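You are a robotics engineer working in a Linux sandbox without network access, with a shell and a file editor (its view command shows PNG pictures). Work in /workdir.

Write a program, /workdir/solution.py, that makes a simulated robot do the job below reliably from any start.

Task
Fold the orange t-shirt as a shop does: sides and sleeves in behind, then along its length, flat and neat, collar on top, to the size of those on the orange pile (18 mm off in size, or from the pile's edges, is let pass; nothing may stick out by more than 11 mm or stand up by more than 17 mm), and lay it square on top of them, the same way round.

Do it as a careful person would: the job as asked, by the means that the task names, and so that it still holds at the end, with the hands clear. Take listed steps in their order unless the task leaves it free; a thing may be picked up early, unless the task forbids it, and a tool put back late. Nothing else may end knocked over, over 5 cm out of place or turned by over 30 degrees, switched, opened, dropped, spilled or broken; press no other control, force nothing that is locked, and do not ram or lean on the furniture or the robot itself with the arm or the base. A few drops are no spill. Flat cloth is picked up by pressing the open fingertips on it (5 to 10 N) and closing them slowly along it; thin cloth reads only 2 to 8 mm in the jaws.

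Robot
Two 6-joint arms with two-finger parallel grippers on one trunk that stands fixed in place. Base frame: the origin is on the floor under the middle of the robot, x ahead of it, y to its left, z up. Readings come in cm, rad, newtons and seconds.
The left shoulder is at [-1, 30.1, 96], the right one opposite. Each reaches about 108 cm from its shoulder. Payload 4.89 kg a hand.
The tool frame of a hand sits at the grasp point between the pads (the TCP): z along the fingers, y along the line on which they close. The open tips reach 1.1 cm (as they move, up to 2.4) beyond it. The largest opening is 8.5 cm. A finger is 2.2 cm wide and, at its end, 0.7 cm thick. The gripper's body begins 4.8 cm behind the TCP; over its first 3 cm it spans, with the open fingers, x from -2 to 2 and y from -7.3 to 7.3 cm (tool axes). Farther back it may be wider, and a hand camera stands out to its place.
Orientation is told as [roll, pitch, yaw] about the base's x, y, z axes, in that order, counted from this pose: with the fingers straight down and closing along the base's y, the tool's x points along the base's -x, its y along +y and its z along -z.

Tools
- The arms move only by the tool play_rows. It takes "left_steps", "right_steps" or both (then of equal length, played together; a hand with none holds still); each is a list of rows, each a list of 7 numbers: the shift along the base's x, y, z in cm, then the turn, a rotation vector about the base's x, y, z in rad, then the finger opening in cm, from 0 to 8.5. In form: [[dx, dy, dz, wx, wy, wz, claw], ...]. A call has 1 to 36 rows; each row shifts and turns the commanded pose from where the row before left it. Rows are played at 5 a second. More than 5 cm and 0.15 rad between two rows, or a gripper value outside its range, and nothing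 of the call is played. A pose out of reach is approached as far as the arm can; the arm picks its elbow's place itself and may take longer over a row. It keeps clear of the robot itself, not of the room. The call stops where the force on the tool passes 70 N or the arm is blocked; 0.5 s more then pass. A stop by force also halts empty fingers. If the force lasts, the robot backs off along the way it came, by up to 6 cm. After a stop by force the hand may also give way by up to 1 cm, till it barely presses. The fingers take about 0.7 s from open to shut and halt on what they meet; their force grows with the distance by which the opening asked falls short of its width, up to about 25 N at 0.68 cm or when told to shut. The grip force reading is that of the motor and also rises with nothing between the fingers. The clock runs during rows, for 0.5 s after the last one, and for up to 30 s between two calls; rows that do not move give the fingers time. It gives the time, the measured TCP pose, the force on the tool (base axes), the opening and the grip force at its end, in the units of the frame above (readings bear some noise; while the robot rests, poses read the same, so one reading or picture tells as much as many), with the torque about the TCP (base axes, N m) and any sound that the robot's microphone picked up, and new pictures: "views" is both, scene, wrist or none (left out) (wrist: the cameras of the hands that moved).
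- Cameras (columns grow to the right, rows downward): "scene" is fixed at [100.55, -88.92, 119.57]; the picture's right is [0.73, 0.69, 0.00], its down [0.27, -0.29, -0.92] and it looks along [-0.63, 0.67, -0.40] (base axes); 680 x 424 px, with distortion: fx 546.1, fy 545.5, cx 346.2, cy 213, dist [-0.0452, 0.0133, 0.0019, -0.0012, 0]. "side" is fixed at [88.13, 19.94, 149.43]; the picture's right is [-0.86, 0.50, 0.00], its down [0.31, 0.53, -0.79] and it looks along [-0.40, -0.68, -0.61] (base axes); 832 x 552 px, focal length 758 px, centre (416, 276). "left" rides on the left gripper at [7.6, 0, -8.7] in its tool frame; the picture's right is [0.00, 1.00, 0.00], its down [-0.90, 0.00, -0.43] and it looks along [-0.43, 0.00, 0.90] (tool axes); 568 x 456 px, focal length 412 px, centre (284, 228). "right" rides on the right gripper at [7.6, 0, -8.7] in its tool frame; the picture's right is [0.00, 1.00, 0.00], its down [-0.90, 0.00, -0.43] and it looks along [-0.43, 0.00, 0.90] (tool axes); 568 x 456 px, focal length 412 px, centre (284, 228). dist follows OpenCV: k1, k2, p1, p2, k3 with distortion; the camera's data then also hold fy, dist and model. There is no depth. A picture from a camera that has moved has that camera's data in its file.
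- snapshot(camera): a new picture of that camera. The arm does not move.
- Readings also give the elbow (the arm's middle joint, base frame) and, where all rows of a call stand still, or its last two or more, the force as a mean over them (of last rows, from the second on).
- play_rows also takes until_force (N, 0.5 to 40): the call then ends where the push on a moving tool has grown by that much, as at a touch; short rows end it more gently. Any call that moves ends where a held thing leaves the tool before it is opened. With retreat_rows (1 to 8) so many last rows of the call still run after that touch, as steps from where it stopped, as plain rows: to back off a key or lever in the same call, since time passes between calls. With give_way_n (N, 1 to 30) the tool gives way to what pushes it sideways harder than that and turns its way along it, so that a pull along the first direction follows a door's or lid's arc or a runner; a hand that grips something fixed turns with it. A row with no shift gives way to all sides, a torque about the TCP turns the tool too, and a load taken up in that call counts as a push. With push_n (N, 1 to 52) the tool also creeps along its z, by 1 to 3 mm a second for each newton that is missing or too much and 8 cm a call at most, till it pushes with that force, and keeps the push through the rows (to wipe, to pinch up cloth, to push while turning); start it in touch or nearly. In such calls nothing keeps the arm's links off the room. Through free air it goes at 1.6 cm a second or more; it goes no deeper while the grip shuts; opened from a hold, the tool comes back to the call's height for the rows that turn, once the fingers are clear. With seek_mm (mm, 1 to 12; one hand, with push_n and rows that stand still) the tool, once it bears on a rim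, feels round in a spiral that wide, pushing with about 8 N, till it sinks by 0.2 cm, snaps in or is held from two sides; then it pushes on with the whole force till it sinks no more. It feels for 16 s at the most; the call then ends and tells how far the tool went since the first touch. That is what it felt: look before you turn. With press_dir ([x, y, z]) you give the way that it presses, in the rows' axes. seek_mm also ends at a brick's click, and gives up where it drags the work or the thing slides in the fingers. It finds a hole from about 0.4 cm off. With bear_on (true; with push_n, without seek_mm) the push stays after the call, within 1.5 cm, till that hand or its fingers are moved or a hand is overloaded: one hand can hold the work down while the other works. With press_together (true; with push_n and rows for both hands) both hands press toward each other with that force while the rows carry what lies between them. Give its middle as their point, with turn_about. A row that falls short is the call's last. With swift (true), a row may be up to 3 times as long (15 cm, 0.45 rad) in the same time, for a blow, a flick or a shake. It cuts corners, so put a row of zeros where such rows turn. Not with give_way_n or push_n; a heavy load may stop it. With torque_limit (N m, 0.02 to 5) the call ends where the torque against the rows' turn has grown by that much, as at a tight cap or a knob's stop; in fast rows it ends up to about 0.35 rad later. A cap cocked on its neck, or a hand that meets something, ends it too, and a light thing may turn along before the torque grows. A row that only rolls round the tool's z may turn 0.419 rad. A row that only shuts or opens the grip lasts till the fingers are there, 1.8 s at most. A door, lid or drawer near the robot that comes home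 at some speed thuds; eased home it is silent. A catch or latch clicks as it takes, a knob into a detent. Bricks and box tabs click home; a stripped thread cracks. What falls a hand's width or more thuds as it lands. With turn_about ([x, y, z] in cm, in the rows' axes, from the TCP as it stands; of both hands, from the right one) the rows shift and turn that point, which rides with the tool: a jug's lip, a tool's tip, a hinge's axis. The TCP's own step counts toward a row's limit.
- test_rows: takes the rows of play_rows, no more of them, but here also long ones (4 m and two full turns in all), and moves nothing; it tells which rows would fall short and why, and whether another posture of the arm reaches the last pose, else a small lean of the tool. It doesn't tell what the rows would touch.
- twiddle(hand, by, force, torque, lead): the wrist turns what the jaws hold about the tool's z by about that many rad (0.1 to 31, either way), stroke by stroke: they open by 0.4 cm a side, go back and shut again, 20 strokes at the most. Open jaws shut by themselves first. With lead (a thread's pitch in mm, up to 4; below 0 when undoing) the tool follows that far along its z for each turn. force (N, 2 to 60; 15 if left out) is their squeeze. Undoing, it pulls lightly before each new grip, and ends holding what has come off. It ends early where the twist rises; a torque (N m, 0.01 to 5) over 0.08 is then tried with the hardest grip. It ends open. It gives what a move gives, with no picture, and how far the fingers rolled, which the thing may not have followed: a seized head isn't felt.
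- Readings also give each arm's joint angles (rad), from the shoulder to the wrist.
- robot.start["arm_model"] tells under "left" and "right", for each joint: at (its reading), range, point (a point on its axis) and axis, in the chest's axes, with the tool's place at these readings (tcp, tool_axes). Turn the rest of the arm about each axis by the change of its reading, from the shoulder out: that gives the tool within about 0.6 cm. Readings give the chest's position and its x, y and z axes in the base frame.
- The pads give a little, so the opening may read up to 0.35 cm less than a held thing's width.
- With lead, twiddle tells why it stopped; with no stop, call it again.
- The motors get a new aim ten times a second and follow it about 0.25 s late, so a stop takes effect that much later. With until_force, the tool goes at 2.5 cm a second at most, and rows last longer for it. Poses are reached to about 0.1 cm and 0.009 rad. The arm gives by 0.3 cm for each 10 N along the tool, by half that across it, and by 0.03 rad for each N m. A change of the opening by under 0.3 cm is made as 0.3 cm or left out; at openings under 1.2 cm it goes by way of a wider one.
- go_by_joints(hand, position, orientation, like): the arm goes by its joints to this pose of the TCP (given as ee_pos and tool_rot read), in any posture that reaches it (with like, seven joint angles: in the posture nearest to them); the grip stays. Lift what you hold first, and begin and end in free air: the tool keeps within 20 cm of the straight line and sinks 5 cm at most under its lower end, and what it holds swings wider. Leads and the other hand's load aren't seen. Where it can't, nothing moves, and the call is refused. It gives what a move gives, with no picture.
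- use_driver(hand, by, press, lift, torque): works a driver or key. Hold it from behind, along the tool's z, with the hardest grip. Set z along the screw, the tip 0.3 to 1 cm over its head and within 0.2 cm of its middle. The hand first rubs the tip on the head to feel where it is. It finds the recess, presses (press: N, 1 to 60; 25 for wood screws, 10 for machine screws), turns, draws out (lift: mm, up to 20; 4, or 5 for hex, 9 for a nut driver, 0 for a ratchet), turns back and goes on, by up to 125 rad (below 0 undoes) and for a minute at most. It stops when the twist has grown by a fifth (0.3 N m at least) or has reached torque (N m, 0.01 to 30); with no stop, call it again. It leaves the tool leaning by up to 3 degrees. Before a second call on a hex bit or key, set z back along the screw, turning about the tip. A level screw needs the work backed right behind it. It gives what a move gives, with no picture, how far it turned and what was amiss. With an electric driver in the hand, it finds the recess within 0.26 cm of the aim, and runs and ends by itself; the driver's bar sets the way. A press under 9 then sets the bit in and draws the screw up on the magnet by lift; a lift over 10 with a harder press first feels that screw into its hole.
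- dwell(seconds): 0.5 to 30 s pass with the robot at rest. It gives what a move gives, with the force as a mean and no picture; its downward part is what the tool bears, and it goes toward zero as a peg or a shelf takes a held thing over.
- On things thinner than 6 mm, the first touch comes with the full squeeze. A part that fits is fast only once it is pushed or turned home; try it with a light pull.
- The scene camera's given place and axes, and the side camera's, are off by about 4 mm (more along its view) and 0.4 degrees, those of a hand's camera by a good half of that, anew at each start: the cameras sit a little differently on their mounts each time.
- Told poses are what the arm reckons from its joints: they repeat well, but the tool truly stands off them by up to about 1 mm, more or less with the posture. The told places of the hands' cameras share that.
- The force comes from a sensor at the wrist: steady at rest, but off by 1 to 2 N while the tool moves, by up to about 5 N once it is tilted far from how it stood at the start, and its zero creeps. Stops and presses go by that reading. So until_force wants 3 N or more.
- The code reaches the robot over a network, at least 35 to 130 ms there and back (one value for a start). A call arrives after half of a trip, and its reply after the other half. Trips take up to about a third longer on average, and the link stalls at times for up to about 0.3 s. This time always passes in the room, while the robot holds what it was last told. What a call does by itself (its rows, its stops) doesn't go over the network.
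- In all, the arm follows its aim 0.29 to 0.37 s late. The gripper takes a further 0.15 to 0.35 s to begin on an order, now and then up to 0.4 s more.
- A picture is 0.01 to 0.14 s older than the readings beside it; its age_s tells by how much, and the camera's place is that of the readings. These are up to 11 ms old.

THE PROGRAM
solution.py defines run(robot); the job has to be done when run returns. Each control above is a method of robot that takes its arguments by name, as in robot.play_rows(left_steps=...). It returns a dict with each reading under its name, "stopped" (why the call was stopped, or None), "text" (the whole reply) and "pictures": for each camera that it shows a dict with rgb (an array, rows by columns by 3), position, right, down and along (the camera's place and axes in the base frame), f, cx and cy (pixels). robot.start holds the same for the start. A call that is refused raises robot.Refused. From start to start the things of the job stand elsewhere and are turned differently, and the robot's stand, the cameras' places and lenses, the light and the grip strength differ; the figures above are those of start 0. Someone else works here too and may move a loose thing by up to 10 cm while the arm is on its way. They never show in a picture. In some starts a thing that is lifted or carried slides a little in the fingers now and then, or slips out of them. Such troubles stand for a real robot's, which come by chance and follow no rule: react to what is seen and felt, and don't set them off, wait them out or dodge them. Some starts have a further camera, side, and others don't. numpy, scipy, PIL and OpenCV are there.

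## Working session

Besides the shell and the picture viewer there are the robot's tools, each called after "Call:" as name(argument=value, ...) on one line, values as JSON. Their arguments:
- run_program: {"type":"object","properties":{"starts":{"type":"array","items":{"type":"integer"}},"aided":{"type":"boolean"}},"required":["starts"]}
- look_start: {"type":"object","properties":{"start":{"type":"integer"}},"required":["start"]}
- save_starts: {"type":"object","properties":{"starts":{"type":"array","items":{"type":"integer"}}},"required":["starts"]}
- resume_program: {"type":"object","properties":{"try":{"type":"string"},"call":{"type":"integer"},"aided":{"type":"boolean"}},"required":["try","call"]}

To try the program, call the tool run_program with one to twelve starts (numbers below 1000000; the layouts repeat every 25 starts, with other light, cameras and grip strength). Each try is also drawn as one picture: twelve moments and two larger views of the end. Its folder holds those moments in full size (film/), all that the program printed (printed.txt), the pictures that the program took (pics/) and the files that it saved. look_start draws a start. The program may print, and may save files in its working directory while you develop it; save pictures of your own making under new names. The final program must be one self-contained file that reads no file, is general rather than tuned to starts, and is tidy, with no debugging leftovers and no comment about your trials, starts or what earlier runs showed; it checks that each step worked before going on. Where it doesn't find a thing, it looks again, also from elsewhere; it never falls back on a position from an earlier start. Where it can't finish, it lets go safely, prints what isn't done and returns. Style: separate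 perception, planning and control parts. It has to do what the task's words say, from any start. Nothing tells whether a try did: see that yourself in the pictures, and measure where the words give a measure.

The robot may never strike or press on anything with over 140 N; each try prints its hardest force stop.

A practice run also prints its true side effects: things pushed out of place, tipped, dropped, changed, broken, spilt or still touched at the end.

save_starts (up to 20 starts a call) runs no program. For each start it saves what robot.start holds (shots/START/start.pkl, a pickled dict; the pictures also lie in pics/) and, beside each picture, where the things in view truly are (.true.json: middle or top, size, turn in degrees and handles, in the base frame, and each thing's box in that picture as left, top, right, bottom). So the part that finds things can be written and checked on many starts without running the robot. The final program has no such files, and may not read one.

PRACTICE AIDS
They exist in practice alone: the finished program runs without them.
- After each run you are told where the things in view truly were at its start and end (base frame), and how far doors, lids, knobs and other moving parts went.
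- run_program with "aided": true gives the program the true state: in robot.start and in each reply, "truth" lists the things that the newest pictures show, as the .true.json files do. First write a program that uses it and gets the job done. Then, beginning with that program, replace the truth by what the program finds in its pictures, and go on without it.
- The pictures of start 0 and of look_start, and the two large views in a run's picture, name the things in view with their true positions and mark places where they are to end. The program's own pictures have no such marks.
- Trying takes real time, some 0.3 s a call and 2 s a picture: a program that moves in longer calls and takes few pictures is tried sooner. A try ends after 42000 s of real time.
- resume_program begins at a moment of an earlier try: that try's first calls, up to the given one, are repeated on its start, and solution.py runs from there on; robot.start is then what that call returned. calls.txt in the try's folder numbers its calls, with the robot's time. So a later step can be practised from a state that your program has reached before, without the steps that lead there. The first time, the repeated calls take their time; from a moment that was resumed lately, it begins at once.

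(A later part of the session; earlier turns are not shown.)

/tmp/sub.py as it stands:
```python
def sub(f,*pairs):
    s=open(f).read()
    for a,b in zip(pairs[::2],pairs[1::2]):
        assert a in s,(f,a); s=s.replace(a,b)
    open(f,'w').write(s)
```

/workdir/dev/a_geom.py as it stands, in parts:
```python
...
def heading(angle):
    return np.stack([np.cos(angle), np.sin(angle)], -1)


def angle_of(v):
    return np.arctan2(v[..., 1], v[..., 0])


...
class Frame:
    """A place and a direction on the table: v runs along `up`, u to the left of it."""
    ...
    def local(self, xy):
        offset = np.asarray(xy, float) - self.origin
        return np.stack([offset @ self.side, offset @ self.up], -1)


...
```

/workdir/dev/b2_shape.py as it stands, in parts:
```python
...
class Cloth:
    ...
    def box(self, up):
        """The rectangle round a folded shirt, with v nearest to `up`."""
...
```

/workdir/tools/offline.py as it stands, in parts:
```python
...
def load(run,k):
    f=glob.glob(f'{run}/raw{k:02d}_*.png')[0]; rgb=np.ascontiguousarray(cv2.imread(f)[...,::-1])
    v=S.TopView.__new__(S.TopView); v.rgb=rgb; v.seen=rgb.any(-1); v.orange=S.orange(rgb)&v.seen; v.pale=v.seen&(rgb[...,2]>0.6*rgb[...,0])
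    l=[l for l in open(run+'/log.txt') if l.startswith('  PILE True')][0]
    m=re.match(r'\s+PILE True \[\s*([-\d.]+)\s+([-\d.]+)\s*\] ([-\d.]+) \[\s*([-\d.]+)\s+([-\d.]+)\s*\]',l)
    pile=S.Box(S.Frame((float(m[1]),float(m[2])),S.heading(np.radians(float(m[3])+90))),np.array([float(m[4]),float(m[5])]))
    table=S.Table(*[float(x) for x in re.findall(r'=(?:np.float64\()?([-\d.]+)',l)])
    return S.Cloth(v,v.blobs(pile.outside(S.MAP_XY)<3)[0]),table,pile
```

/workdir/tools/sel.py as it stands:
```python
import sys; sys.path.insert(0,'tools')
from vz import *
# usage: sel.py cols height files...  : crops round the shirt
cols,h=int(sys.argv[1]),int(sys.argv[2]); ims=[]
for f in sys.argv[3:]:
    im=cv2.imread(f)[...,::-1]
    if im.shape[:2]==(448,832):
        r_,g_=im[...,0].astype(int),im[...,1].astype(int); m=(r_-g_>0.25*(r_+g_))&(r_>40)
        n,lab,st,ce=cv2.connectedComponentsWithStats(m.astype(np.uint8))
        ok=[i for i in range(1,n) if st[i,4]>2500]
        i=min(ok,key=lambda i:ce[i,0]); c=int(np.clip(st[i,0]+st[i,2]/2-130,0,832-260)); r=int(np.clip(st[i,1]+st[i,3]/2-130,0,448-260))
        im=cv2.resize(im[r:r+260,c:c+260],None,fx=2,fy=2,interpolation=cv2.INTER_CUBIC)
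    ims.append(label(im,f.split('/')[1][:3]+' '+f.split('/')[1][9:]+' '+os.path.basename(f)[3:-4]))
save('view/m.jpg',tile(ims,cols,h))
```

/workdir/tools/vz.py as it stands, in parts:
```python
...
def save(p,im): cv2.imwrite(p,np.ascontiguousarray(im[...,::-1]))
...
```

```bash
cd /workdir && R=runs/041_start; ls ${R}232 | grep top | tr '\n' ' '; python3 tools/sel.py 4 390 ${R}232/top18* ${R}232/top20* ${R}232/top21* ${R}232/top30* ${R}232/top31* ${R}232/top32* ${R}234/top07* ${R}234/top08* ${R}234/top09* ${R}239/top08* ${R}239/top09* ${R}239/top10*; cat tools/ststats.py; python3 tools/ststats.py 40 14 | cut -c1-260 | head -80
```

```text
top01_survey.png top02_string.png top03_ends.png top04_string.png top05_ends.png top06_hem.png top07_side.png top08_cuffs.png top09_cuffs.png top10_hem.png top11_hem.png top12_string.png top13_ends.png top14_cuffs.png top15_hem.png top16_hem.png top17_crease.png top18_sidefold.png top19_lengthfold.png top20_lengthfold.png top21_placed.png top22_unstack.png top23_string.png top24_ends.png top25_hem.png top26_side.png top27_cuffs.png top28_hem.png top29_crease.png top30_sidefold.png top31_lengthfold.png top32_placed.png import re,glob,sys,ast,numpy as np
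for d in sorted(glob.glob('runs/0*')):
    if int(d[5:8])<int(sys.argv[1]): continue
    try: L=open(d+'/log.txt').read().split('\n')
    except: continue
    for i,l in enumerate(L):
        if l.startswith('MOVE stack'):
            print('==',d[5:],l[:150])
            n=0
            for k in L[i+1:]:
                if k.startswith('#') and 'snap' not in k and 'R[' in k and 'L[' in k:
                    n+=1
                    if n<=int(sys.argv[2]): print('    ',re.sub(r'\[\d+s\] ','',k)[:260])
                if 'TRUE corners' in k: print(k); break
                if k.startswith('MOVE'): break
== 040_start200 MOVE stack {'left': ([96.6, -4.3], [72.1, -38.4, 80.3]), 'right': ([87.5, -17.8], [77.2, -53.8, 80.3])} way [0.95 0.32] slack 0.0
     #235 t=522.3 n=27   L[95.7,-6.7,80.3] [0.22,0.58,-2.96] F[-0.1,1.0,-0.3] o5.51 g0.0 R[89.8,-19.6,80.2] [0.08,-0.2,1.01] F[0.0,0.6,-0.2] o5.51 g0.1
     #236 t=524.4 n=7 {'until_force': 10.0}  L[95.7,-6.7,77.3] [0.21,0.58,-2.96] F[-0.7,2.9,7.3] o5.6 g1.8 R[89.9,-19.6,76.7] [0.08,-0.2,1.01] F[-0.2,0.0,0.6] o5.51 g0.3
     #237 t=526.5 n=3 {'push_n': 10.0}  L[95.8,-6.7,77.1] [0.22,0.59,-2.96] F[0.7,3.2,5.7] o5.51 g1.6 R[89.9,-19.5,76.4] [0.08,-0.2,1.01] F[-2.0,-3.0,10.4] o5.6 g1.9
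     #238 t=528.9 n=5   L[95.3,-4.6,77.3] [0.22,0.58,-2.96] F[-0.9,-1.1,4.6] o0.52 g13.8 R[88.4,-18.5,76.9] [0.31,-0.2,0.99] F[-0.4,2.4,9.0] o0.61 g33.2
     #245 t=549.0 n=33   L[54.1,-43.3,101.8] [0.46,-0.27,-2.22] F[0.9,-1.3,-2.7] o0.72 g23.0 R[59.8,-60.2,102.2] [0.0,-0.18,1.89] F[-0.8,2.2,-0.8] o0.52 g29.8
     #246 t=552.3 n=13   L[71.4,-37.2,82.4] [0.58,-0.24,-2.21] F[0.6,-1.2,-1.7] o0.72 g23.7 R[77.4,-54.2,82.7] [0.0,-0.17,1.9] F[-1.8,2.4,0.0] o0.52 g29.8
     #247 t=554.2 n=6   L[71.4,-37.2,84.1] [0.58,-0.24,-2.21] F[0.6,1.4,-2.4] o8.0 g0.0 R[77.4,-54.2,82.7] [-0.0,-0.18,1.89] F[-0.5,0.3,-0.6] o8.03 g0.2
     #248 t=556.3 n=7   L[71.3,-37.1,93.1] [0.63,-0.24,-2.22] F[0.3,1.3,-2.7] o8.0 g0.1 R[77.3,-54.2,91.8] [-0.0,-0.18,1.89] F[-0.3,0.1,-0.9] o8.03 g0.1
  TRUE corners in pile frame [[12.2, -9.2], [-8.8, -11.3], [-10.9, 9.6], [10.8, 12.2]] neck [ 1.4 10.9] 78.3 top 81.5
== 040_start202 MOVE stack {'left': ([77.2, 8.7], [59.4, -20.9, 80.2]), 'right': ([63.3, 0.2], [64.4, -36.4, 80.2])} way [0.95 0.31] slack 0.0
     #124 t=261.0 n=23   L[79.1,6.4,80.1] [-0.09,-0.18,-2.58] F[-0.1,-0.1,-0.3] o5.52 g0.1 R[64.6,-2.4,80.2] [0.08,-0.18,0.55] F[-1.1,0.3,0.1] o5.52 g0.0
     #125 t=263.9 n=7 {'until_force': 10.0}  L[79.1,6.3,76.8] [-0.09,-0.18,-2.58] F[-0.9,0.1,1.2] o5.55 g0.0 R[64.5,-2.4,76.7] [0.08,-0.18,0.55] F[-0.5,0.7,2.0] o5.52 g0.7
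     #126 t=265.2 n=3 {'push_n': 10.0}  L[79.0,6.4,76.5] [-0.09,-0.18,-2.58] F[0.7,0.8,7.6] o5.64 g2.2 R[64.6,-2.4,76.5] [0.08,-0.18,0.55] F[-0.9,0.2,7.6] o5.61 g1.9
     #127 t=267.9 n=5   L[78.2,7.9,77.0] [-0.31,-0.18,-2.56] F[-1.8,1.4,9.7] o0.84 g21.0 R[63.6,-0.9,77.0] [0.3,-0.18,0.53] F[-1.6,0.7,6.5] o0.84 g17.1
     #128 t=274.9 n=31   L[42.1,-26.1,101.6] [0.0,-0.17,-1.26] F[0.3,-0.9,-0.3] o0.75 g19.3 R[47.4,-42.3,101.7] [-0.0,-0.18,1.88] F[-0.6,0.6,-0.5] o0.75 g14.6
     #129 t=278.2 n=13   L[59.3,-20.4,82.6] [-0.0,-0.18,-1.25] F[0.2,-0.8,0.5] o0.75 g19.4 R[64.5,-36.8,82.6] [0.0,-0.17,1.89] F[-1.1,0.3,0.7] o0.75 g15.6
     #130 t=282.6 n=6   L[59.3,-20.4,82.6] [-0.0,-0.17,-1.25] F[0.7,-0.3,-0.3] o8.04 g0.0 R[64.5,-36.8,82.7] [0.0,-0.17,1.89] F[-0.6,-0.4,-0.1] o8.04 g0.2
     #131 t=284.7 n=7   L[59.3,-20.4,91.6] [-0.0,-0.18,-1.25] F[0.4,-0.2,-0.5] o8.04 g0.0 R[64.5,-36.8,91.6] [0.0,-0.17,1.89] F[-0.7,0.1,-0.8] o8.04 g0.1
  TRUE corners in pile frame [[10.3, -11.4], [-10.1, -11.1], [-9.1, 10.9], [10.8, 10.2]] neck [ 0.5 10.6] 80.1 top 81.1
== 040_start205 MOVE stack {'left': ([67.4, 4.9], [55.0, -19.8, 80.2]), 'right': ([53.9, -3.1], [57.5, -35.4, 80.2])} way [0.99 0.16] slack 0.0
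     #204 t=444.6 n=24   L[69.0,2.6,80.4] [-0.08,-0.19,-2.64] F[-0.5,0.3,1.6] o5.51 g0.0 R[54.9,-6.0,80.3] [0.09,-0.19,0.48] F[-0.9,0.4,-0.1] o5.51 g0.1
     #205 t=446.8 n=7 {'until_force': 10.0}  L[69.0,2.6,76.8] [-0.08,-0.19,-2.64] F[-0.9,0.6,2.0] o5.58 g0.3 R[54.9,-5.9,76.7] [0.09,-0.19,0.48] F[-0.5,0.5,0.8] o5.51 g0.7
     #206 t=448.1 n=3 {'push_n': 10.0}  L[69.0,2.6,76.6] [-0.09,-0.18,-2.64] F[-0.4,0.6,6.5] o5.58 g1.0 R[55.0,-5.9,76.3] [0.08,-0.19,0.48] F[-4.9,-3.9,14.2] o5.68 g3.9
     #207 t=450.9 n=5   L[68.2,4.2,77.1] [-0.3,-0.18,-2.62] F[-0.8,-0.1,5.8] o0.82 g22.3 R[54.2,-4.4,76.7] [0.31,-0.19,0.46] F[-0.6,-1.6,9.6] o0.88 g26.1
     #208 t=457.4 n=29   L[37.1,-22.4,101.8] [0.0,-0.19,-1.41] F[0.5,-0.1,0.7] o0.65 g18.2 R[40.0,-38.8,101.7] [0.0,-0.18,1.73] F[-0.5,0.4,-0.9] o0.75 g21.9
     #209 t=460.7 n=13   L[55.0,-19.4,82.6] [-0.0,-0.19,-1.4] F[0.3,0.2,1.9] o0.65 g18.1 R[57.6,-35.8,82.6] [-0.0,-0.18,1.74] F[-0.5,0.5,-0.2] o0.75 g22.0
     #210 t=463.9 n=6   L[55.0,-19.4,82.6] [-0.0,-0.19,-1.4] F[0.7,0.1,1.5] o8.09 g0.0 R[57.6,-35.8,82.7] [-0.0,-0.18,1.74] F[-0.2,-0.2,-1.0] o7.99 g0.1
     #211 t=466.0 n=7   L[54.9,-19.3,91.6] [-0.0,-0.18,-1.4] F[0.1,-0.2,0.9] o8.09 g0.0 R[57.6,-35.8,91.6] [0.0,-0.19,1.74] F[-0.1,0.3,-0.8] o7.99 g0.0
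  TRUE corners in pile frame [[10.3, -11.3], [-9.6, -11.6], [-8.5, 11.4], [10.5, 10.5]] neck [ 1.  11.8] 78.3 top 80.9
== 040_start206 MOVE stack {'left': ([90.4, 18.5], [88.0, -20.8, 80.2]), 'right': ([75.9, 11.0], [90.0, -37.1, 80.2])} way [0.99 0.12] slack 0.0
     #418 t=909.5 n=23   L[91.9,16.3,80.2] [0.01,0.02,-2.55] F[0.1,-0.4,0.0] o5.51 g0.0 R[77.2,8.5,80.3] [0.06,-0.18,0.59] F[-0.2,-0.3,-0.1] o5.48 g0.0
     #419 t=911.6 n=7 {'until_force': 10.0}  L[91.9,16.3,76.8] [0.01,0.02,-2.55] F[-0.3,-0.3,2.5] o5.56 g0.6 R[77.3,8.5,76.8] [0.06,-0.18,0.59] F[0.2,-0.8,0.3] o5.51 g0.4
     #420 t=912.9 n=3 {'push_n': 10.0}  L[91.9,16.4,76.7] [0.01,0.02,-2.55] F[-0.9,-0.1,7.3] o5.59 g1.6 R[77.4,8.6,76.3] [0.06,-0.18,0.59] F[-2.3,-1.6,8.9] o5.56 g2.7
     #421 t=915.5 n=5   L[90.7,18.1,77.3] [-0.01,0.02,-2.56] F[-0.3,-1.2,4.3] o0.49 g38.4 R[76.5,10.0,76.7] [0.28,-0.18,0.57] F[1.0,-0.8,6.8] o0.65 g32.0
     #428 t=934.4 n=33   L[70.5,-22.2,101.3] [0.07,-0.26,-1.46] F[-0.2,-0.3,-0.2] o0.24 g38.5 R[72.5,-39.6,101.2] [0.0,-0.17,1.69] F[0.2,-0.2,-0.4] o0.57 g30.2
     #429 t=938.5 n=13   L[87.2,-19.8,82.3] [0.34,-0.48,-1.53] F[-0.6,0.3,0.2] o0.24 g39.1 R[90.0,-37.5,82.6] [-0.0,-0.18,1.7] F[-0.7,-0.1,0.0] o0.57 g30.0
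     #430 t=940.4 n=6   L[87.2,-19.9,83.2] [0.34,-0.48,-1.53] F[-0.1,-0.1,-0.4] o7.99 g0.0 R[90.0,-37.5,82.7] [-0.0,-0.18,1.7] F[-0.5,-0.3,-0.4] o8.05 g0.1
     #431 t=942.5 n=7   L[87.1,-19.8,92.0] [0.39,-0.52,-1.55] F[-0.1,0.4,-0.5] o7.99 g0.1 R[90.0,-37.5,91.7] [-0.0,-0.18,1.7] F[0.0,-0.2,-0.4] o8.05 g0.2
  TRUE corners in pile frame [[10.6, -9.8], [-11.8, -11.6], [-10.6, 8.7], [9.9, 7.9]] neck [-0.3 10.1] 78.3 top 81.7
== 040_start210 MOVE stack {'left': ([82.7, 12.9], [61.1, -13.5, 80.4]), 'right': ([68.0, 5.0], [67.5, -28.9, 80.4])} way [0.92 0.38] slack 0.0
     #212 t=474.6 n=23   L[84.5,10.5,80.3] [-0.09,-0.18,-2.59] F[0.4,-0.8,-0.3] o5.48 g0.0 R[69.2,2.4,80.2] [0.08,-0.17,0.53] F[0.1,-0.4,-0.7] o5.52 g0.1
     #213 t=476.6 n=7 {'until_force': 10.0}  L[84.4,10.5,76.8] [-0.09,-0.18,-2.59] F[0.9,-0.4,0.9] o5.48 g0.3 R[69.2,2.4,76.8] [0.08,-0.17,0.53] F[-0.5,0.2,1.6] o5.52 g0.3
     #214 t=477.9 n=3 {'push_n': 10.0}  L[84.4,10.5,76.4] [-0.1,-0.17,-2.59] F[0.9,-0.5,8.1] o5.56 g1.7 R[69.3,2.6,76.5] [0.08,-0.17,0.53] F[-1.8,-0.8,7.1] o5.6 g2.0
     #215 t=480.6 n=5   L[83.4,12.0,77.0] [-0.32,-0.17,-2.57] F[0.3,1.3,10.4] o0.68 g18.7 R[68.5,3.9,77.0] [0.3,-0.17,0.52] F[0.4,-2.1,6.9] o0.76 g25.4
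     #216 t=487.3 n=30   L[44.9,-19.9,101.4] [0.0,-0.17,-1.18] F[-0.9,-1.1,-1.1] o0.48 g26.9 R[51.2,-35.9,101.5] [0.0,-0.17,1.96] F[-0.3,0.1,-0.6] o0.68 g23.1
     #217 t=491.4 n=13   L[60.9,-13.0,82.8] [0.0,-0.17,-1.18] F[-1.4,-1.3,0.3] o0.48 g27.2 R[67.6,-29.2,82.8] [-0.0,-0.17,1.96] F[-0.7,-0.2,-0.3] o0.68 g23.7
     #218 t=496.4 n=6   L[60.9,-13.0,82.8] [0.0,-0.17,-1.18] F[-1.0,-0.9,-0.6] o8.04 g0.0 R[67.6,-29.3,82.9] [-0.0,-0.17,1.96] F[-0.4,-0.2,-0.5] o8.0 g0.1
     #219 t=498.5 n=7   L[60.9,-13.0,91.8] [0.0,-0.17,-1.18] F[-1.3,-0.9,-1.1] o8.04 g0.0 R[67.6,-29.3,91.8] [-0.0,-0.17,1.96] F[-0.1,0.1,-0.5] o8.0 g0.1
  TRUE corners in pile frame [[11.0, -12.6], [-11.4, -11.1], [-11.6, 10.3], [11.3, 9.9]] neck [ 2.2 10.8] 78.6 top 80.9
== 040_start213 MOVE stack {'left': ([80.0, 9.8], [64.3, -22.6, 80.3]), 'right': ([67.3, 0.4], [61.5, -38.2, 80.3])} way [ 0.98 -0.18] slack 0.0
     #197 t=415.6 n=23   L[81.9,7.7,80.2] [-0.07,-0.19,-2.54] F[-0.1,-1.0,0.2] o5.51 g0.1 R[68.6,-2.3,80.2] [0.09,-0.19,0.58] F[-0.1,0.3,0.1] o5.51 g0.1
     #198 t=417.7 n=7 {'until_force': 10.0}  L[81.9,7.7,76.8] [-0.07,-0.19,-2.54] F[-0.5,-0.7,1.9] o5.54 g0.9 R[68.7,-2.3,76.7] [0.09,-0.19,0.58] F[-0.4,-0.3,0.5] o5.51 g0.2
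     #199 t=419.0 n=3 {'push_n': 10.0}  L[81.9,7.7,76.6] [-0.08,-0.18,-2.54] F[0.6,-0.3,7.5] o5.62 g0.8 R[68.7,-2.2,76.4] [0.08,-0.19,0.58] F[-3.8,-4.4,11.2] o5.65 g3.1
     #200 t=421.6 n=5   L[80.9,9.2,77.0] [-0.29,-0.18,-2.52] F[-1.1,0.1,7.3] o0.83 g24.0 R[67.7,-0.7,76.8] [0.31,-0.19,0.56] F[-1.0,-0.3,7.6] o0.79 g23.3
     #201 t=427.9 n=28   L[47.4,-19.2,101.0] [0.0,-0.19,-1.75] F[0.0,-1.4,-0.3] o0.79 g23.1 R[44.4,-35.6,101.0] [-0.0,-0.18,1.39] F[-0.2,0.5,-0.5] o0.72 g20.2
     #202 t=431.0 n=12   L[64.4,-22.2,82.7] [-0.01,-0.18,-1.75] F[-0.6,-0.7,0.7] o0.79 g23.1 R[61.4,-38.6,82.6] [0.0,-0.18,1.39] F[-0.6,0.0,0.3] o0.72 g19.9
     #203 t=434.3 n=6   L[64.4,-22.2,82.6] [-0.01,-0.18,-1.75] F[-0.1,-0.8,0.4] o7.99 g0.0 R[61.4,-38.6,82.7] [0.0,-0.18,1.39] F[-0.3,-0.1,0.3] o7.99 g0.2
     #204 t=436.5 n=7   L[64.4,-22.2,91.7] [0.01,-0.18,-1.75] F[-0.3,-0.8,0.2] o8.03 g0.0 R[61.4,-38.6,91.7] [0.0,-0.18,1.39] F[-0.4,0.0,-0.1] o7.99 g0.0
  TRUE corners in pile frame [[-9.4, -12.1], [-9.8, 10.7], [10.4, 11.6], [11.6, -9.9]] neck [-1.8 11.2] 79.1 top 81.1
== 040_start215 MOVE stack {'left': ([81.2, 3.8], [58.1, -31.2, 80.2]), 'right': ([67.5, -3.9], [59.0, -46.9, 80.2])} way [1.   0.06] slack 0.0
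     #168 t=370.6 n=23   L[82.9,1.6,80.3] [-0.0,-0.14,-2.61] F[0.2,0.4,0.8] o5.48 g0.1 R[68.6,-6.4,80.2] [0.08,-0.18,0.53] F[-0.4,0.0,0.6] o5.52 g0.1
     #169 t=372.7 n=7 {'until_force': 10.0}  L[82.9,1.6,77.0] [-0.01,-0.14,-2.61] F[-0.9,0.3,3.9] o5.52 g0.4 R[68.6,-6.4,76.8] [0.08,-0.19,0.53] F[-0.5,0.2,5.8] o5.56 g0.9
     #170 t=374.0 n=3 {'push_n': 10.0}  L[82.9,1.6,76.9] [-0.01,-0.13,-2.61] F[-0.5,0.1,8.5] o5.56 g1.6 R[68.7,-6.4,76.8] [0.09,-0.19,0.53] F[-1.6,-0.1,9.0] o5.6 g2.4
     #171 t=376.6 n=5   L[82.0,3.4,77.3] [-0.09,-0.14,-2.6] F[-0.5,0.1,7.2] o0.48 g8.2 R[67.8,-5.0,77.2] [0.3,-0.19,0.5] F[0.0,0.2,8.0] o0.72 g17.3
     #178 t=395.2 n=32   L[39.4,-31.9,102.5] [-0.0,-0.18,-1.52] F[0.1,-0.2,0.2] o0.52 g3.8 R[40.4,-48.5,102.5] [0.0,-0.18,1.63] F[-0.3,0.5,0.0] o0.6 g13.8
     #179 t=398.5 n=13   L[58.1,-30.7,82.6] [0.0,-0.19,-1.51] F[-0.2,-0.3,1.5] o0.52 g4.1 R[59.1,-47.3,82.6] [0.0,-0.18,1.63] F[-0.8,-0.3,1.3] o0.6 g13.9
     #180 t=401.8 n=6   L[58.1,-30.7,82.6] [0.0,-0.19,-1.51] F[0.0,0.1,0.6] o8.0 g0.0 R[59.1,-47.3,82.6] [-0.0,-0.19,1.63] F[-0.2,-0.1,0.7] o8.0 g0.0
     #181 t=403.9 n=7   L[58.1,-30.7,91.6] [0.0,-0.18,-1.51] F[0.1,-0.4,0.1] o8.0 g0.1 R[59.1,-47.4,91.6] [-0.0,-0.18,1.63] F[-0.2,0.1,0.4] o8.0 g0.1
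  TRUE corners in pile frame [[9.8, -12.2], [-11.4, -11.6], [-10.8, 9.9], [8.9, 10.4]] neck [0.5 9.4] 79.3 top 81.7
== 040_start218 MOVE stack {'left': ([71.8, 3.7], [57.3, -23.7, 80.4]), 'right': ([58.4, -4.3], [61.4, -38.7, 80.4])} way [0.96 0.27] slack 0.0
     #139 t=326.1 n=23   L[73.6,1.5,80.1] [-0.09,-0.19,-2.56] F[-0.3,-0.5,0.6] o5.51 g0.1 R[59.7,-6.9,80.2] [0.07,-0.19,0.57] F[0.5,-1.1,-0.1] o5.51 g0.1
     #140 t=328.3 n=7 {'until_force': 10.0}  L[73.6,1.5,76.7] [-0.09,-0.19,-2.56] F[-0.3,-0.2,1.4] o5.51 g0.1 R[59.7,-6.9,76.8] [0.08,-0.19,0.57] F[1.0,-1.7,2.0] o5.51 g0.4
     #141 t=329.7 n=3 {'push_n': 10.0}  L[73.5,1.5,76.4] [-0.09,-0.19,-2.56] F[1.4,0.6,8.3] o5.55 g0.6 R[59.7,-6.9,76.6] [0.08,-0.19,0.57] F[-0.7,-1.9,7.1] o5.59 g1.7
     #142 t=332.3 n=5   L[72.6,2.9,76.7] [-0.32,-0.19,-2.54] F[0.0,-1.8,5.4] o0.42 g32.4 R[58.8,-5.4,77.1] [0.3,-0.19,0.54] F[-1.1,-1.2,7.6] o0.87 g32.7
     #149 t=351.6 n=30   L[39.8,-27.9,102.1] [-0.0,-0.19,-1.3] F[-0.3,-0.6,-0.6] o0.42 g33.0 R[44.0,-43.8,102.1] [-0.0,-0.18,1.84] F[-1.0,0.1,-1.1] o0.76 g30.2
     #150 t=355.0 n=13   L[57.2,-23.3,82.7] [-0.0,-0.19,-1.3] F[-0.6,-0.3,0.0] o0.42 g32.9 R[61.6,-39.2,82.8] [0.0,-0.19,1.84] F[-1.4,-1.0,0.4] o0.76 g30.8
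     #151 t=359.4 n=6   L[57.2,-23.2,82.8] [-0.0,-0.19,-1.3] F[-0.5,-0.1,-0.3] o8.02 g0.0 R[61.6,-39.2,82.8] [0.0,-0.19,1.84] F[-0.8,-1.4,-0.4] o8.02 g0.1
     #152 t=361.6 n=7   L[57.2,-23.3,91.8] [0.0,-0.18,-1.3] F[-0.6,0.1,-0.4] o8.02 g0.1 R[61.5,-39.2,91.8] [0.0,-0.19,1.84] F[-0.5,-0.7,-1.4] o8.02 g0.0
  TRUE corners in pile frame [[9.8, -12.2], [-10.8, -9.8], [-10.1, 11.1], [10.3, 10.5]] neck [ 0.5 10.4] 79.2 top 81.2
```

View /workdir/view/m.jpg

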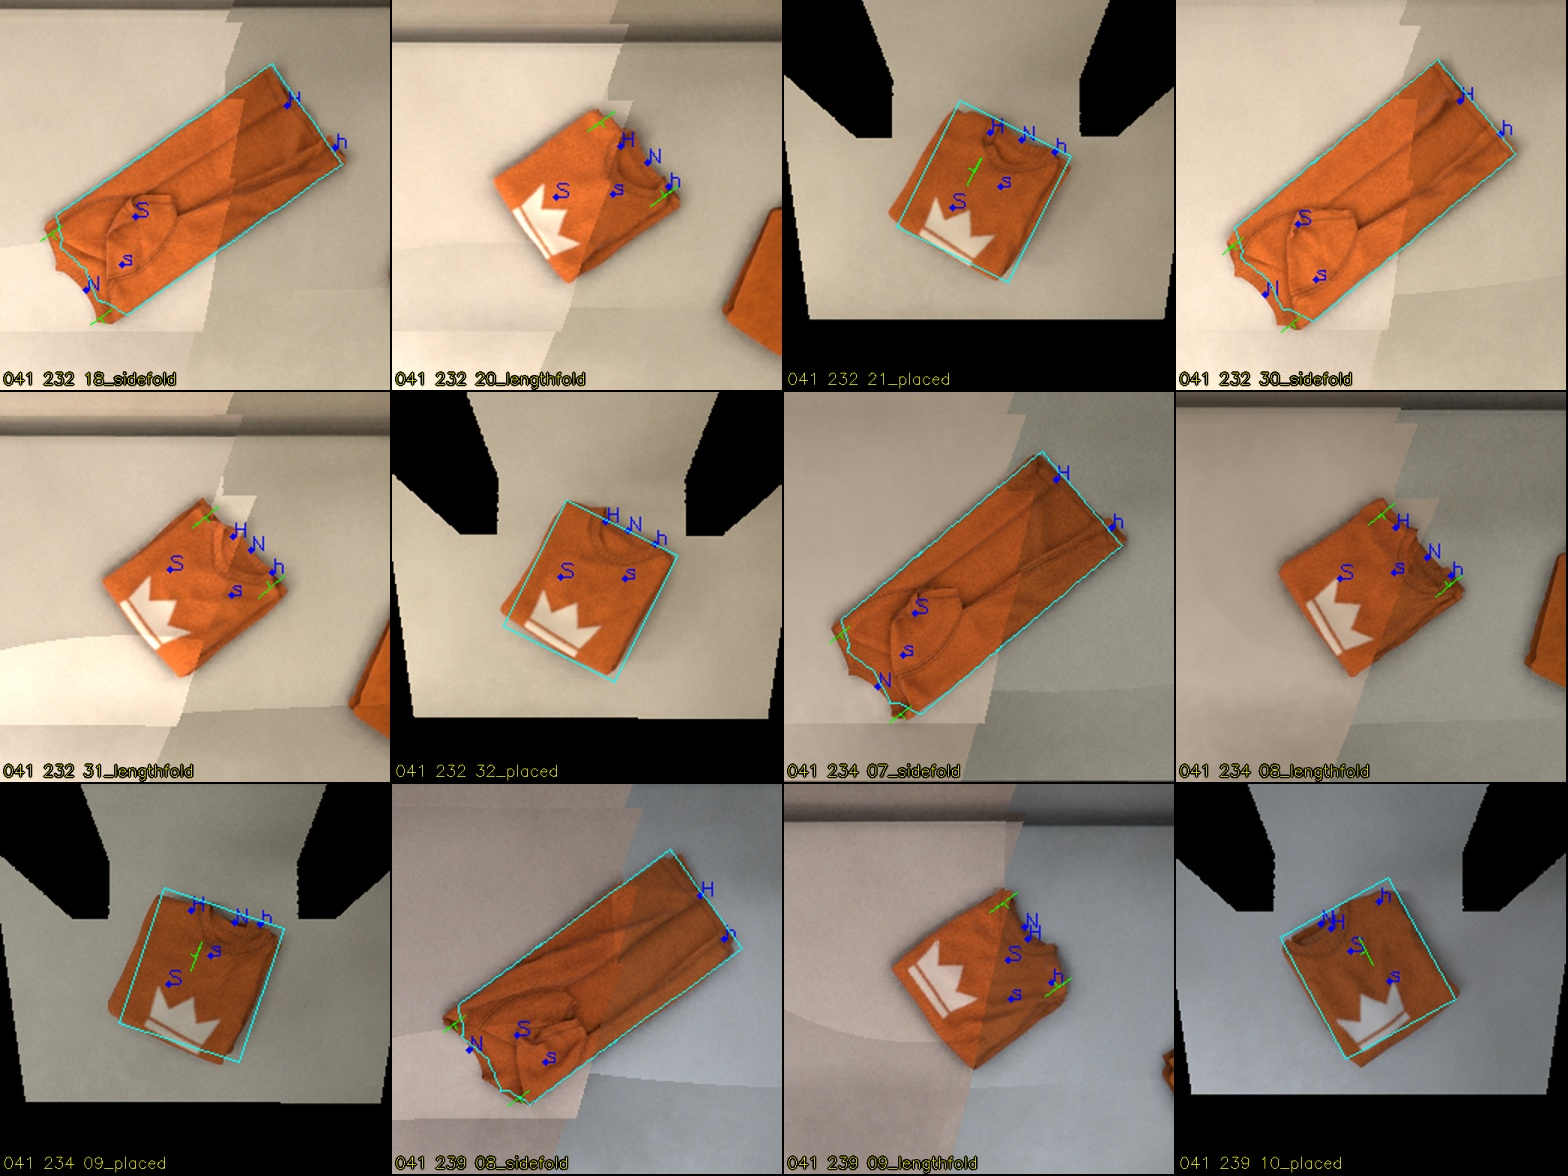

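```bash
cd /workdir && cat > tools/skew.py <<'EOF'
import re,glob,sys,ast,numpy as np
sys.path.insert(0,'/workdir'); import solution as S
rows=[]
for d in sorted(glob.glob('runs/0*')):
    if int(d[5:8])<int(sys.argv[1]): continue
    try: L=open(d+'/log.txt').read().split('\n')
    except: continue
    for i,l in enumerate(L):
        if l.startswith('  BOX'):
            n=[float(x) for x in re.findall(r'-?\d+\.?\d*',l)]; box=S.Frame(n[:2],S.heading(np.radians(n[2]))); size=n[3:]
            prof=[np.array(ast.literal_eval(k[k.index('['):])) for k in L[i+1:i+5]]
        if l.startswith('  truth'): t=ast.literal_eval(l[l.index('{'):])
        if l.startswith('MOVE stack'):
            m=ast.literal_eval(l[l.index('{'):l.index('}')+1]); g=box.local([m['left'][0],m['right'][0]])
            way=[float(x) for x in re.findall(r'-?\d+\.?\d*',l[l.index('way'):])][:2]
            op=None; res=None
            for k in L[i+1:]:
                o=re.findall(r' o(\S+) g',k)
                if len(o)==2 and max(map(float,o))<1.5: op=o; P=re.findall(r'[LR]\[[^\]]*\] \[([^\]]*)\]',k)
                if 'TRUE corners' in k: res=np.array(ast.literal_eval(k[k.index('[['):k.index(']]')+2])); break
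                if k.startswith('MOVE'): break
            if res is None: continue
            def desc(c):
                f=c[c[:,1]<0]; f=f[np.argsort(-f[:,0])]; e=c[c[:,1]>0]; e=e[np.argsort(-e[:,0])]
                return [f[:,0].mean(),f[0,1]-f[1,1],f[:,1].mean(),e[:,0].mean(),e[0,1]-e[1,1],f[0,0]-f[1,0]]
            try: b=desc(box.local(np.array(t['corners'])[:,:2])); a=desc(res)
            except IndexError: continue
            slope=np.polyfit(range(-6,7,3),prof[3][1:-1],1)[0]*20
            r=[g[0,1]-g[1,1],slope,np.degrees(S.angle_of(box.up)),np.degrees(np.arctan2(way[1],way[0])),*map(float,op),*b[:2],*a]
            rows.append(r)
            print(d[5:].replace('start',''),'gdv %+.1f fslope %+.1f th %+3.0f>%+3.0f o %.2f %.2f | before u%+.1f dv%+.1f | fold u%+.1f dv%+.1f v%+.1f collar u%+.1f dv%+.1f w%.1f'%tuple(r),'len',size[1])
R=np.array(rows); np.save('/tmp/skew.npy',R)
print(R.mean(0).round(2),R.std(0).round(2))
X=np.c_[np.ones(len(R)),R[:,0],R[:,1],R[:,3]/30,R[:,4]-R[:,5]]
for j,n in ((8,'fold u'),(9,'fold dv'),(11,'collar u')):
    c,*_=np.linalg.lstsq(X,R[:,j],rcond=None); e=R[:,j]-X@c; print(n,c.round(2),'+-',(np.sqrt(np.diag(np.linalg.inv(X.T@X)))*e.std()*1.1).round(2),'res',e.std().round(2))
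EOF
python3 tools/skew.py 35
```

```text
035_127 gdv +0.4 fslope -1.0 th +35>+18 o 0.68 0.48 | before u-0.2 dv-1.5 | fold u+0.4 dv+1.4 v-10.2 collar u+0.0 dv+0.0 w20.5 len 23.4
035_127 gdv +0.3 fslope -1.0 th +30>+18 o 0.64 0.84 | before u-0.2 dv-1.3 | fold u-1.5 dv-2.7 v-10.8 collar u+1.1 dv-2.1 w20.9 len 23.1
035_129 gdv +0.3 fslope -0.9 th -60> +5 o 0.53 0.68 | before u-0.2 dv-0.1 | fold u-0.5 dv-0.5 v-11.3 collar u+0.5 dv-0.7 w21.7 len 24.0
035_132 gdv -0.5 fslope -2.9 th -50>-27 o 0.66 0.74 | before u+0.6 dv+0.5 | fold u+0.0 dv+0.3 v-11.4 collar u+0.8 dv-1.1 w20.1 len 23.1
035_146 gdv -0.4 fslope -0.3 th -54> -6 o 0.64 0.76 | before u-0.4 dv-0.5 | fold u-0.7 dv+0.5 v-10.8 collar u-0.0 dv-0.2 w20.0 len 24.0
036_148 gdv +0.4 fslope +3.1 th -63>+19 o 0.39 0.76 | before u+0.2 dv+0.2 | fold u-0.7 dv-0.3 v-12.6 collar u-0.3 dv-0.3 w20.5 len 24.3
036_149 gdv +0.7 fslope -0.3 th -52> -8 o 0.63 0.63 | before u+0.7 dv+0.2 | fold u-0.2 dv-0.6 v-11.6 collar u+0.3 dv+0.1 w21.6 len 24.2
036_155 gdv +1.8 fslope -1.1 th -56>+10 o 0.48 0.59 | before u+0.5 dv-0.3 | fold u-0.4 dv-2.1 v-11.1 collar u+0.1 dv+0.9 w23.0 len 24.4
037_176 gdv +0.2 fslope -0.3 th -53>-22 o 0.43 0.41 | before u+0.3 dv+0.0 | fold u+10.7 dv+4.7 v-11.8 collar u-1.1 dv+3.0 w18.1 len 24.4
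037_176 gdv +1.0 fslope -4.4 th -60>-22 o 0.60 0.76 | before u+0.2 dv+0.3 | fold u-1.0 dv-0.8 v-11.4 collar u-0.6 dv+0.3 w21.3 len 24.7
037_178 gdv -1.9 fslope +0.2 th -59> -8 o 0.83 0.41 | before u+0.0 dv+0.2 | fold u+3.7 dv+5.9 v-11.9 collar u+0.0 dv+3.1 w18.9 len 24.8
037_183 gdv -1.1 fslope -2.4 th -47> -2 o 0.65 0.65 | before u+0.0 dv-0.7 | fold u+0.6 dv-0.1 v-11.1 collar u+0.4 dv-0.3 w21.1 len 23.9
037_192 gdv +1.0 fslope -3.5 th -66>-22 o 0.68 0.52 | before u-0.5 dv-0.6 | fold u-0.1 dv+0.3 v-11.2 collar u-0.0 dv+0.0 w21.0 len 23.3
040_200 gdv +0.6 fslope +0.5 th -32>+19 o 0.72 0.52 | before u+1.2 dv+1.2 | fold u+1.7 dv+2.1 v-10.2 collar u-0.0 dv+2.6 w21.0 len 25.3
040_202 gdv +0.1 fslope -0.1 th -58>+18 o 0.75 0.75 | before u+0.3 dv+0.7 | fold u+0.1 dv-0.3 v-11.2 collar u+0.9 dv-0.7 w20.4 len 23.9
040_205 gdv -0.7 fslope -0.5 th -62> +9 o 0.65 0.75 | before u-0.2 dv+0.2 | fold u+0.4 dv+0.3 v-11.4 collar u+1.0 dv-0.9 w19.9 len 24.7
040_206 gdv +1.9 fslope +0.9 th -56> +7 o 0.24 0.57 | before u+1.0 dv+1.2 | fold u-0.6 dv+1.8 v-10.7 collar u-0.3 dv-0.8 w22.4 len 24.3
040_210 gdv +0.8 fslope -0.5 th -59>+22 o 0.48 0.68 | before u+0.3 dv-0.9 | fold u-0.2 dv-1.5 v-11.8 collar u-0.1 dv-0.4 w22.4 len 24.2
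040_213 gdv -0.8 fslope -0.3 th -56>-10 o 0.79 0.72 | before u+0.0 dv-0.2 | fold u+1.1 dv+2.2 v-11.0 collar u+0.3 dv+0.9 w21.0 len 22.7
040_215 gdv +0.4 fslope +0.7 th -59> +3 o 0.52 0.60 | before u+0.3 dv+1.3 | fold u-0.8 dv-0.6 v-11.9 collar u-1.0 dv+0.5 w21.2 len 24.1
040_218 gdv +0.5 fslope -4.9 th -57>+16 o 0.42 0.76 | before u+0.3 dv-0.2 | fold u-0.5 dv-2.4 v-11.0 collar u+0.1 dv-0.6 w20.6 len 23.5
040_219 gdv +0.3 fslope +1.8 th -50> -0 o 0.68 0.71 | before u-0.2 dv-0.5 | fold u-0.4 dv-0.9 v-11.4 collar u+0.5 dv-1.1 w20.2 len 23.7
040_221 gdv -0.6 fslope -1.1 th -61> -7 o 0.48 0.75 | before u-0.0 dv-2.0 | fold u-1.4 dv+0.3 v-10.2 collar u+0.2 dv-2.8 w22.5 len 24.4
040_223 gdv +0.8 fslope +0.1 th -38>+19 o 0.56 0.64 | before u+0.4 dv-0.3 | fold u+0.1 dv-0.7 v-11.8 collar u+0.5 dv-1.0 w21.1 len 24.7
041_225 gdv +0.2 fslope +0.3 th +82>+19 o 0.73 0.60 | before u+0.4 dv+1.0 | fold u+1.7 dv+1.6 v-11.1 collar u-0.4 dv+2.3 w20.2 len 24.0
041_231 gdv -0.6 fslope -0.5 th -80> +7 o 0.64 0.72 | before u-0.2 dv-1.8 | fold u+1.5 dv+0.6 v-10.5 collar u+0.5 dv+0.8 w20.8 len 22.7
041_232 gdv -1.2 fslope +0.4 th -54>-27 o 0.64 0.64 | before u+0.5 dv+0.4 | fold u+2.0 dv+2.0 v-11.5 collar u-0.3 dv+0.2 w21.3 len 24.5
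041_232 gdv -1.0 fslope +0.2 th -50>-27 o 0.76 0.71 | before u+0.7 dv+0.8 | fold u+1.6 dv+1.8 v-10.6 collar u-0.1 dv+0.5 w20.9 len 23.9
041_234 gdv -1.5 fslope +0.4 th -52>-19 o 0.72 0.72 | before u+0.9 dv+1.1 | fold u+2.8 dv+2.4 v-11.5 collar u+0.0 dv+1.1 w20.3 len 24.0
041_239 gdv +0.9 fslope +0.0 th -54>+29 o 0.60 0.64 | before u-0.2 dv-1.5 | fold u-1.3 dv-3.1 v-12.1 collar u+0.6 dv+0.7 w21.0 len 24.5
041_241 gdv +0.6 fslope -1.7 th -69>-19 o 0.53 0.63 | before u+0.4 dv-0.3 | fold u+0.0 dv-1.7 v-11.7 collar u+0.2 dv+0.1 w20.3 len 23.9
041_246 gdv +1.0 fslope +0.1 th -60> -7 o 0.61 0.81 | before u-0.1 dv+0.4 | fold u-0.8 dv-0.8 v-11.0 collar u-0.1 dv+0.6 w21.1 len 24.0
041_246 gdv +0.7 fslope -1.0 th -61> -6 o 0.75 0.75 | before u+0.3 dv-0.6 | fold u+0.8 dv+0.2 v-10.9 collar u-0.2 dv+1.5 w19.9 len 23.9
041_249 gdv +1.0 fslope +0.3 th -55> -8 o 0.69 0.71 | before u+0.5 dv+0.4 | fold u-0.2 dv-1.6 v-10.3 collar u+0.5 dv+0.7 w22.1 len 23.4
041_256 gdv +0.5 fslope +3.7 th -30> +6 o 0.43 0.67 | before u+0.2 dv-0.2 | fold u-1.2 dv-0.9 v-11.8 collar u-0.8 dv-0.3 w20.9 len 24.6
[  0.18  -0.45 -46.53  -0.08   0.61   0.67   0.22  -0.1    0.48   0.19
 -11.23   0.09   0.19  20.86] [ 0.87  1.7  31.4  16.09  0.13  0.1   0.39  0.84  2.11  1.9   0.56  0.51
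  1.27  0.96]
fold u [ 0.89 -0.29  0.15 -0.97  4.95] +- [0.36 0.43 0.2  0.68 2.17] res 1.75
fold dv [ 0.73 -0.62  0.28 -0.92  5.1 ] +- [0.26 0.31 0.14 0.49 1.55] res 1.25
collar u [ 0.08 -0.21 -0.1   0.42 -0.08] +- [0.09 0.11 0.05 0.17 0.55] res 0.45
```

```bash
cd /workdir && python3 - <<'EOF'
import sys; sys.path.insert(0,'/tmp')
from sub import sub
sub('tools/skew.py','slope=np.polyfit(range(-6,7,3),prof[3][1:-1],1)[0]*20','slope=prof[3][-1]-prof[3][0]; mid=(prof[0]+prof[1])/2',
'rows.append(r)','rows.append(r+[mid[0:3].mean(),mid[7:10].mean(),size[1],size[0],g[:,1].mean()])',
"            print(d[5:]","            if len(sys.argv)>2: print(d[5:]")
s=open('tools/skew.py').read(); s=s[:s.index('print(R.mean')]+'''R=R[(np.abs(R[:,8])<5)]
names='gdv fslope th0 th1 oL oR bu bdv fu fdv fv cu cdv w midf midc len wid gv'.split(); C=dict(zip(names,R.T)); C['do']=C['oL']-C['oR']; C['th']=C['th1']/30
print(len(R),{k:(round(v.mean(),2),round(v.std(),2)) for k,v in C.items()})
for xs in (['gdv'],['gdv','bu','bdv'],['gdv','fslope'],['gdv','fslope','midf'],['gdv','fslope','do','th']):
  X=np.c_[np.ones(len(R)),np.array([C[x] for x in xs]).T]; print(xs)
  for n in ('fu','fdv','cu','cdv'):
    c,*_=np.linalg.lstsq(X,C[n],rcond=None); e=C[n]-X@c; print('   ',n,c.round(2),'+-',(np.sqrt(np.diag(np.linalg.inv(X.T@X)))*e.std()*1.1).round(2),'res',e.std().round(2))
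print(np.corrcoef(C['fslope'],C['bdv'])[0,1],np.polyfit(C['len'],C['fv'],1))
'''
open('tools/skew.py','w').write(s)
EOF
python3 tools/skew.py 35 | sed 's/np.float64//g'
```

```text
34 {'gdv': ((0.18), (0.88)), 'fslope': ((-0.19), (0.55)), 'th0': ((-46.34), (31.83)), 'th1': ((0.56), (15.88)), 'oL': ((0.61), (0.13)), 'oR': ((0.67), (0.09)), 'bu': ((0.22), (0.4)), 'bdv': ((-0.1), (0.85)), 'fu': ((0.18), (1.21)), 'fdv': ((0.06), (1.76)), 'fv': ((-11.21), (0.56)), 'cu': ((0.12), (0.47)), 'cdv': ((0.11), (1.19)), 'w': ((20.94), (0.85)), 'midf': ((0.07), (0.14)), 'midc': ((-0.0), (0.15)), 'len': ((24.0), (0.59)), 'wid': ((21.45), (0.64)), 'gv': ((6.68), (0.36)), 'do': ((-0.06), (0.16)), 'th': ((0.02), (0.53))}
['gdv']
    fu [ 0.34 -0.86] +- [0.18 0.2 ] res 0.94
    fdv [ 0.28 -1.2 ] +- [0.27 0.3 ] res 1.4
    cu [ 0.14 -0.1 ] +- [0.09 0.1 ] res 0.46
    cdv [ 0.13 -0.13] +- [0.23 0.25] res 1.18
['gdv', 'bu', 'bdv']
    fu [ 0.14 -0.91  0.99  0.15] +- [0.2  0.17 0.52 0.24] res 0.81
    fdv [ 0.24 -1.23  0.47  0.57] +- [0.31 0.27 0.81 0.37] res 1.25
    cu [ 0.12 -0.1   0.01 -0.2 ] +- [0.11 0.09 0.28 0.13] res 0.43
    cdv [ 0.14 -0.14  0.18  0.48] +- [0.27 0.23 0.7  0.33] res 1.09
['gdv', 'fslope']
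    fu [ 0.42 -0.84  0.43] +- [0.19 0.2  0.32] res 0.91
    fdv [ 0.43 -1.16  0.83] +- [0.27 0.28 0.46] res 1.32
    cu [ 0.08 -0.12 -0.3 ] +- [0.09 0.09 0.15] res 0.43
    cdv [ 0.25 -0.1   0.67] +- [0.23 0.24 0.39] res 1.12
['gdv', 'fslope', 'midf']
    fu [ 0.14 -0.87  0.1   2.95] +- [0.21 0.18 0.32 1.26] res 0.84
    fdv [ 0.28 -1.18  0.64  1.6 ] +- [0.32 0.28 0.51 1.98] res 1.31
    cu [ 0.13 -0.11 -0.25 -0.47] +- [0.11 0.09 0.17 0.65] res 0.43
    cdv [ 0.04 -0.12  0.41  2.28] +- [0.27 0.23 0.42 1.64] res 1.09
['gdv', 'fslope', 'do', 'th']
    fu [ 0.62 -0.57  0.42  4.13  0.09] +- [0.14 0.16 0.24 0.83 0.26] res 0.67
    fdv [ 0.64 -0.8   0.77  4.71 -0.15] +- [0.24 0.27 0.39 1.38 0.44] res 1.11
    cu [ 0.1  -0.15 -0.27  0.03  0.17] +- [0.09 0.1  0.15 0.53 0.17] res 0.43
    cdv [0.51 0.22 0.67 5.18 0.19] +- [0.17 0.2  0.28 1.   0.32] res 0.8
0.8871712159153854 [-0.30878155 -3.79862866]
```

```bash
cd /workdir && R=runs/041_start; python3 tools/sel.py 4 390 ${R}234/top17* ${R}234/top18* ${R}234/top25* ${R}234/top26* ${R}239/top21* ${R}239/top22* ${R}239/top27* ${R}239/top28* ${R}242/top23* ${R}242/top24* ${R}241/top06* ${R}241/top07* ${R}237/top26* ${R}237/top27* ${R}256/top07* ${R}256/top08*
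```

```text
(no output)
```

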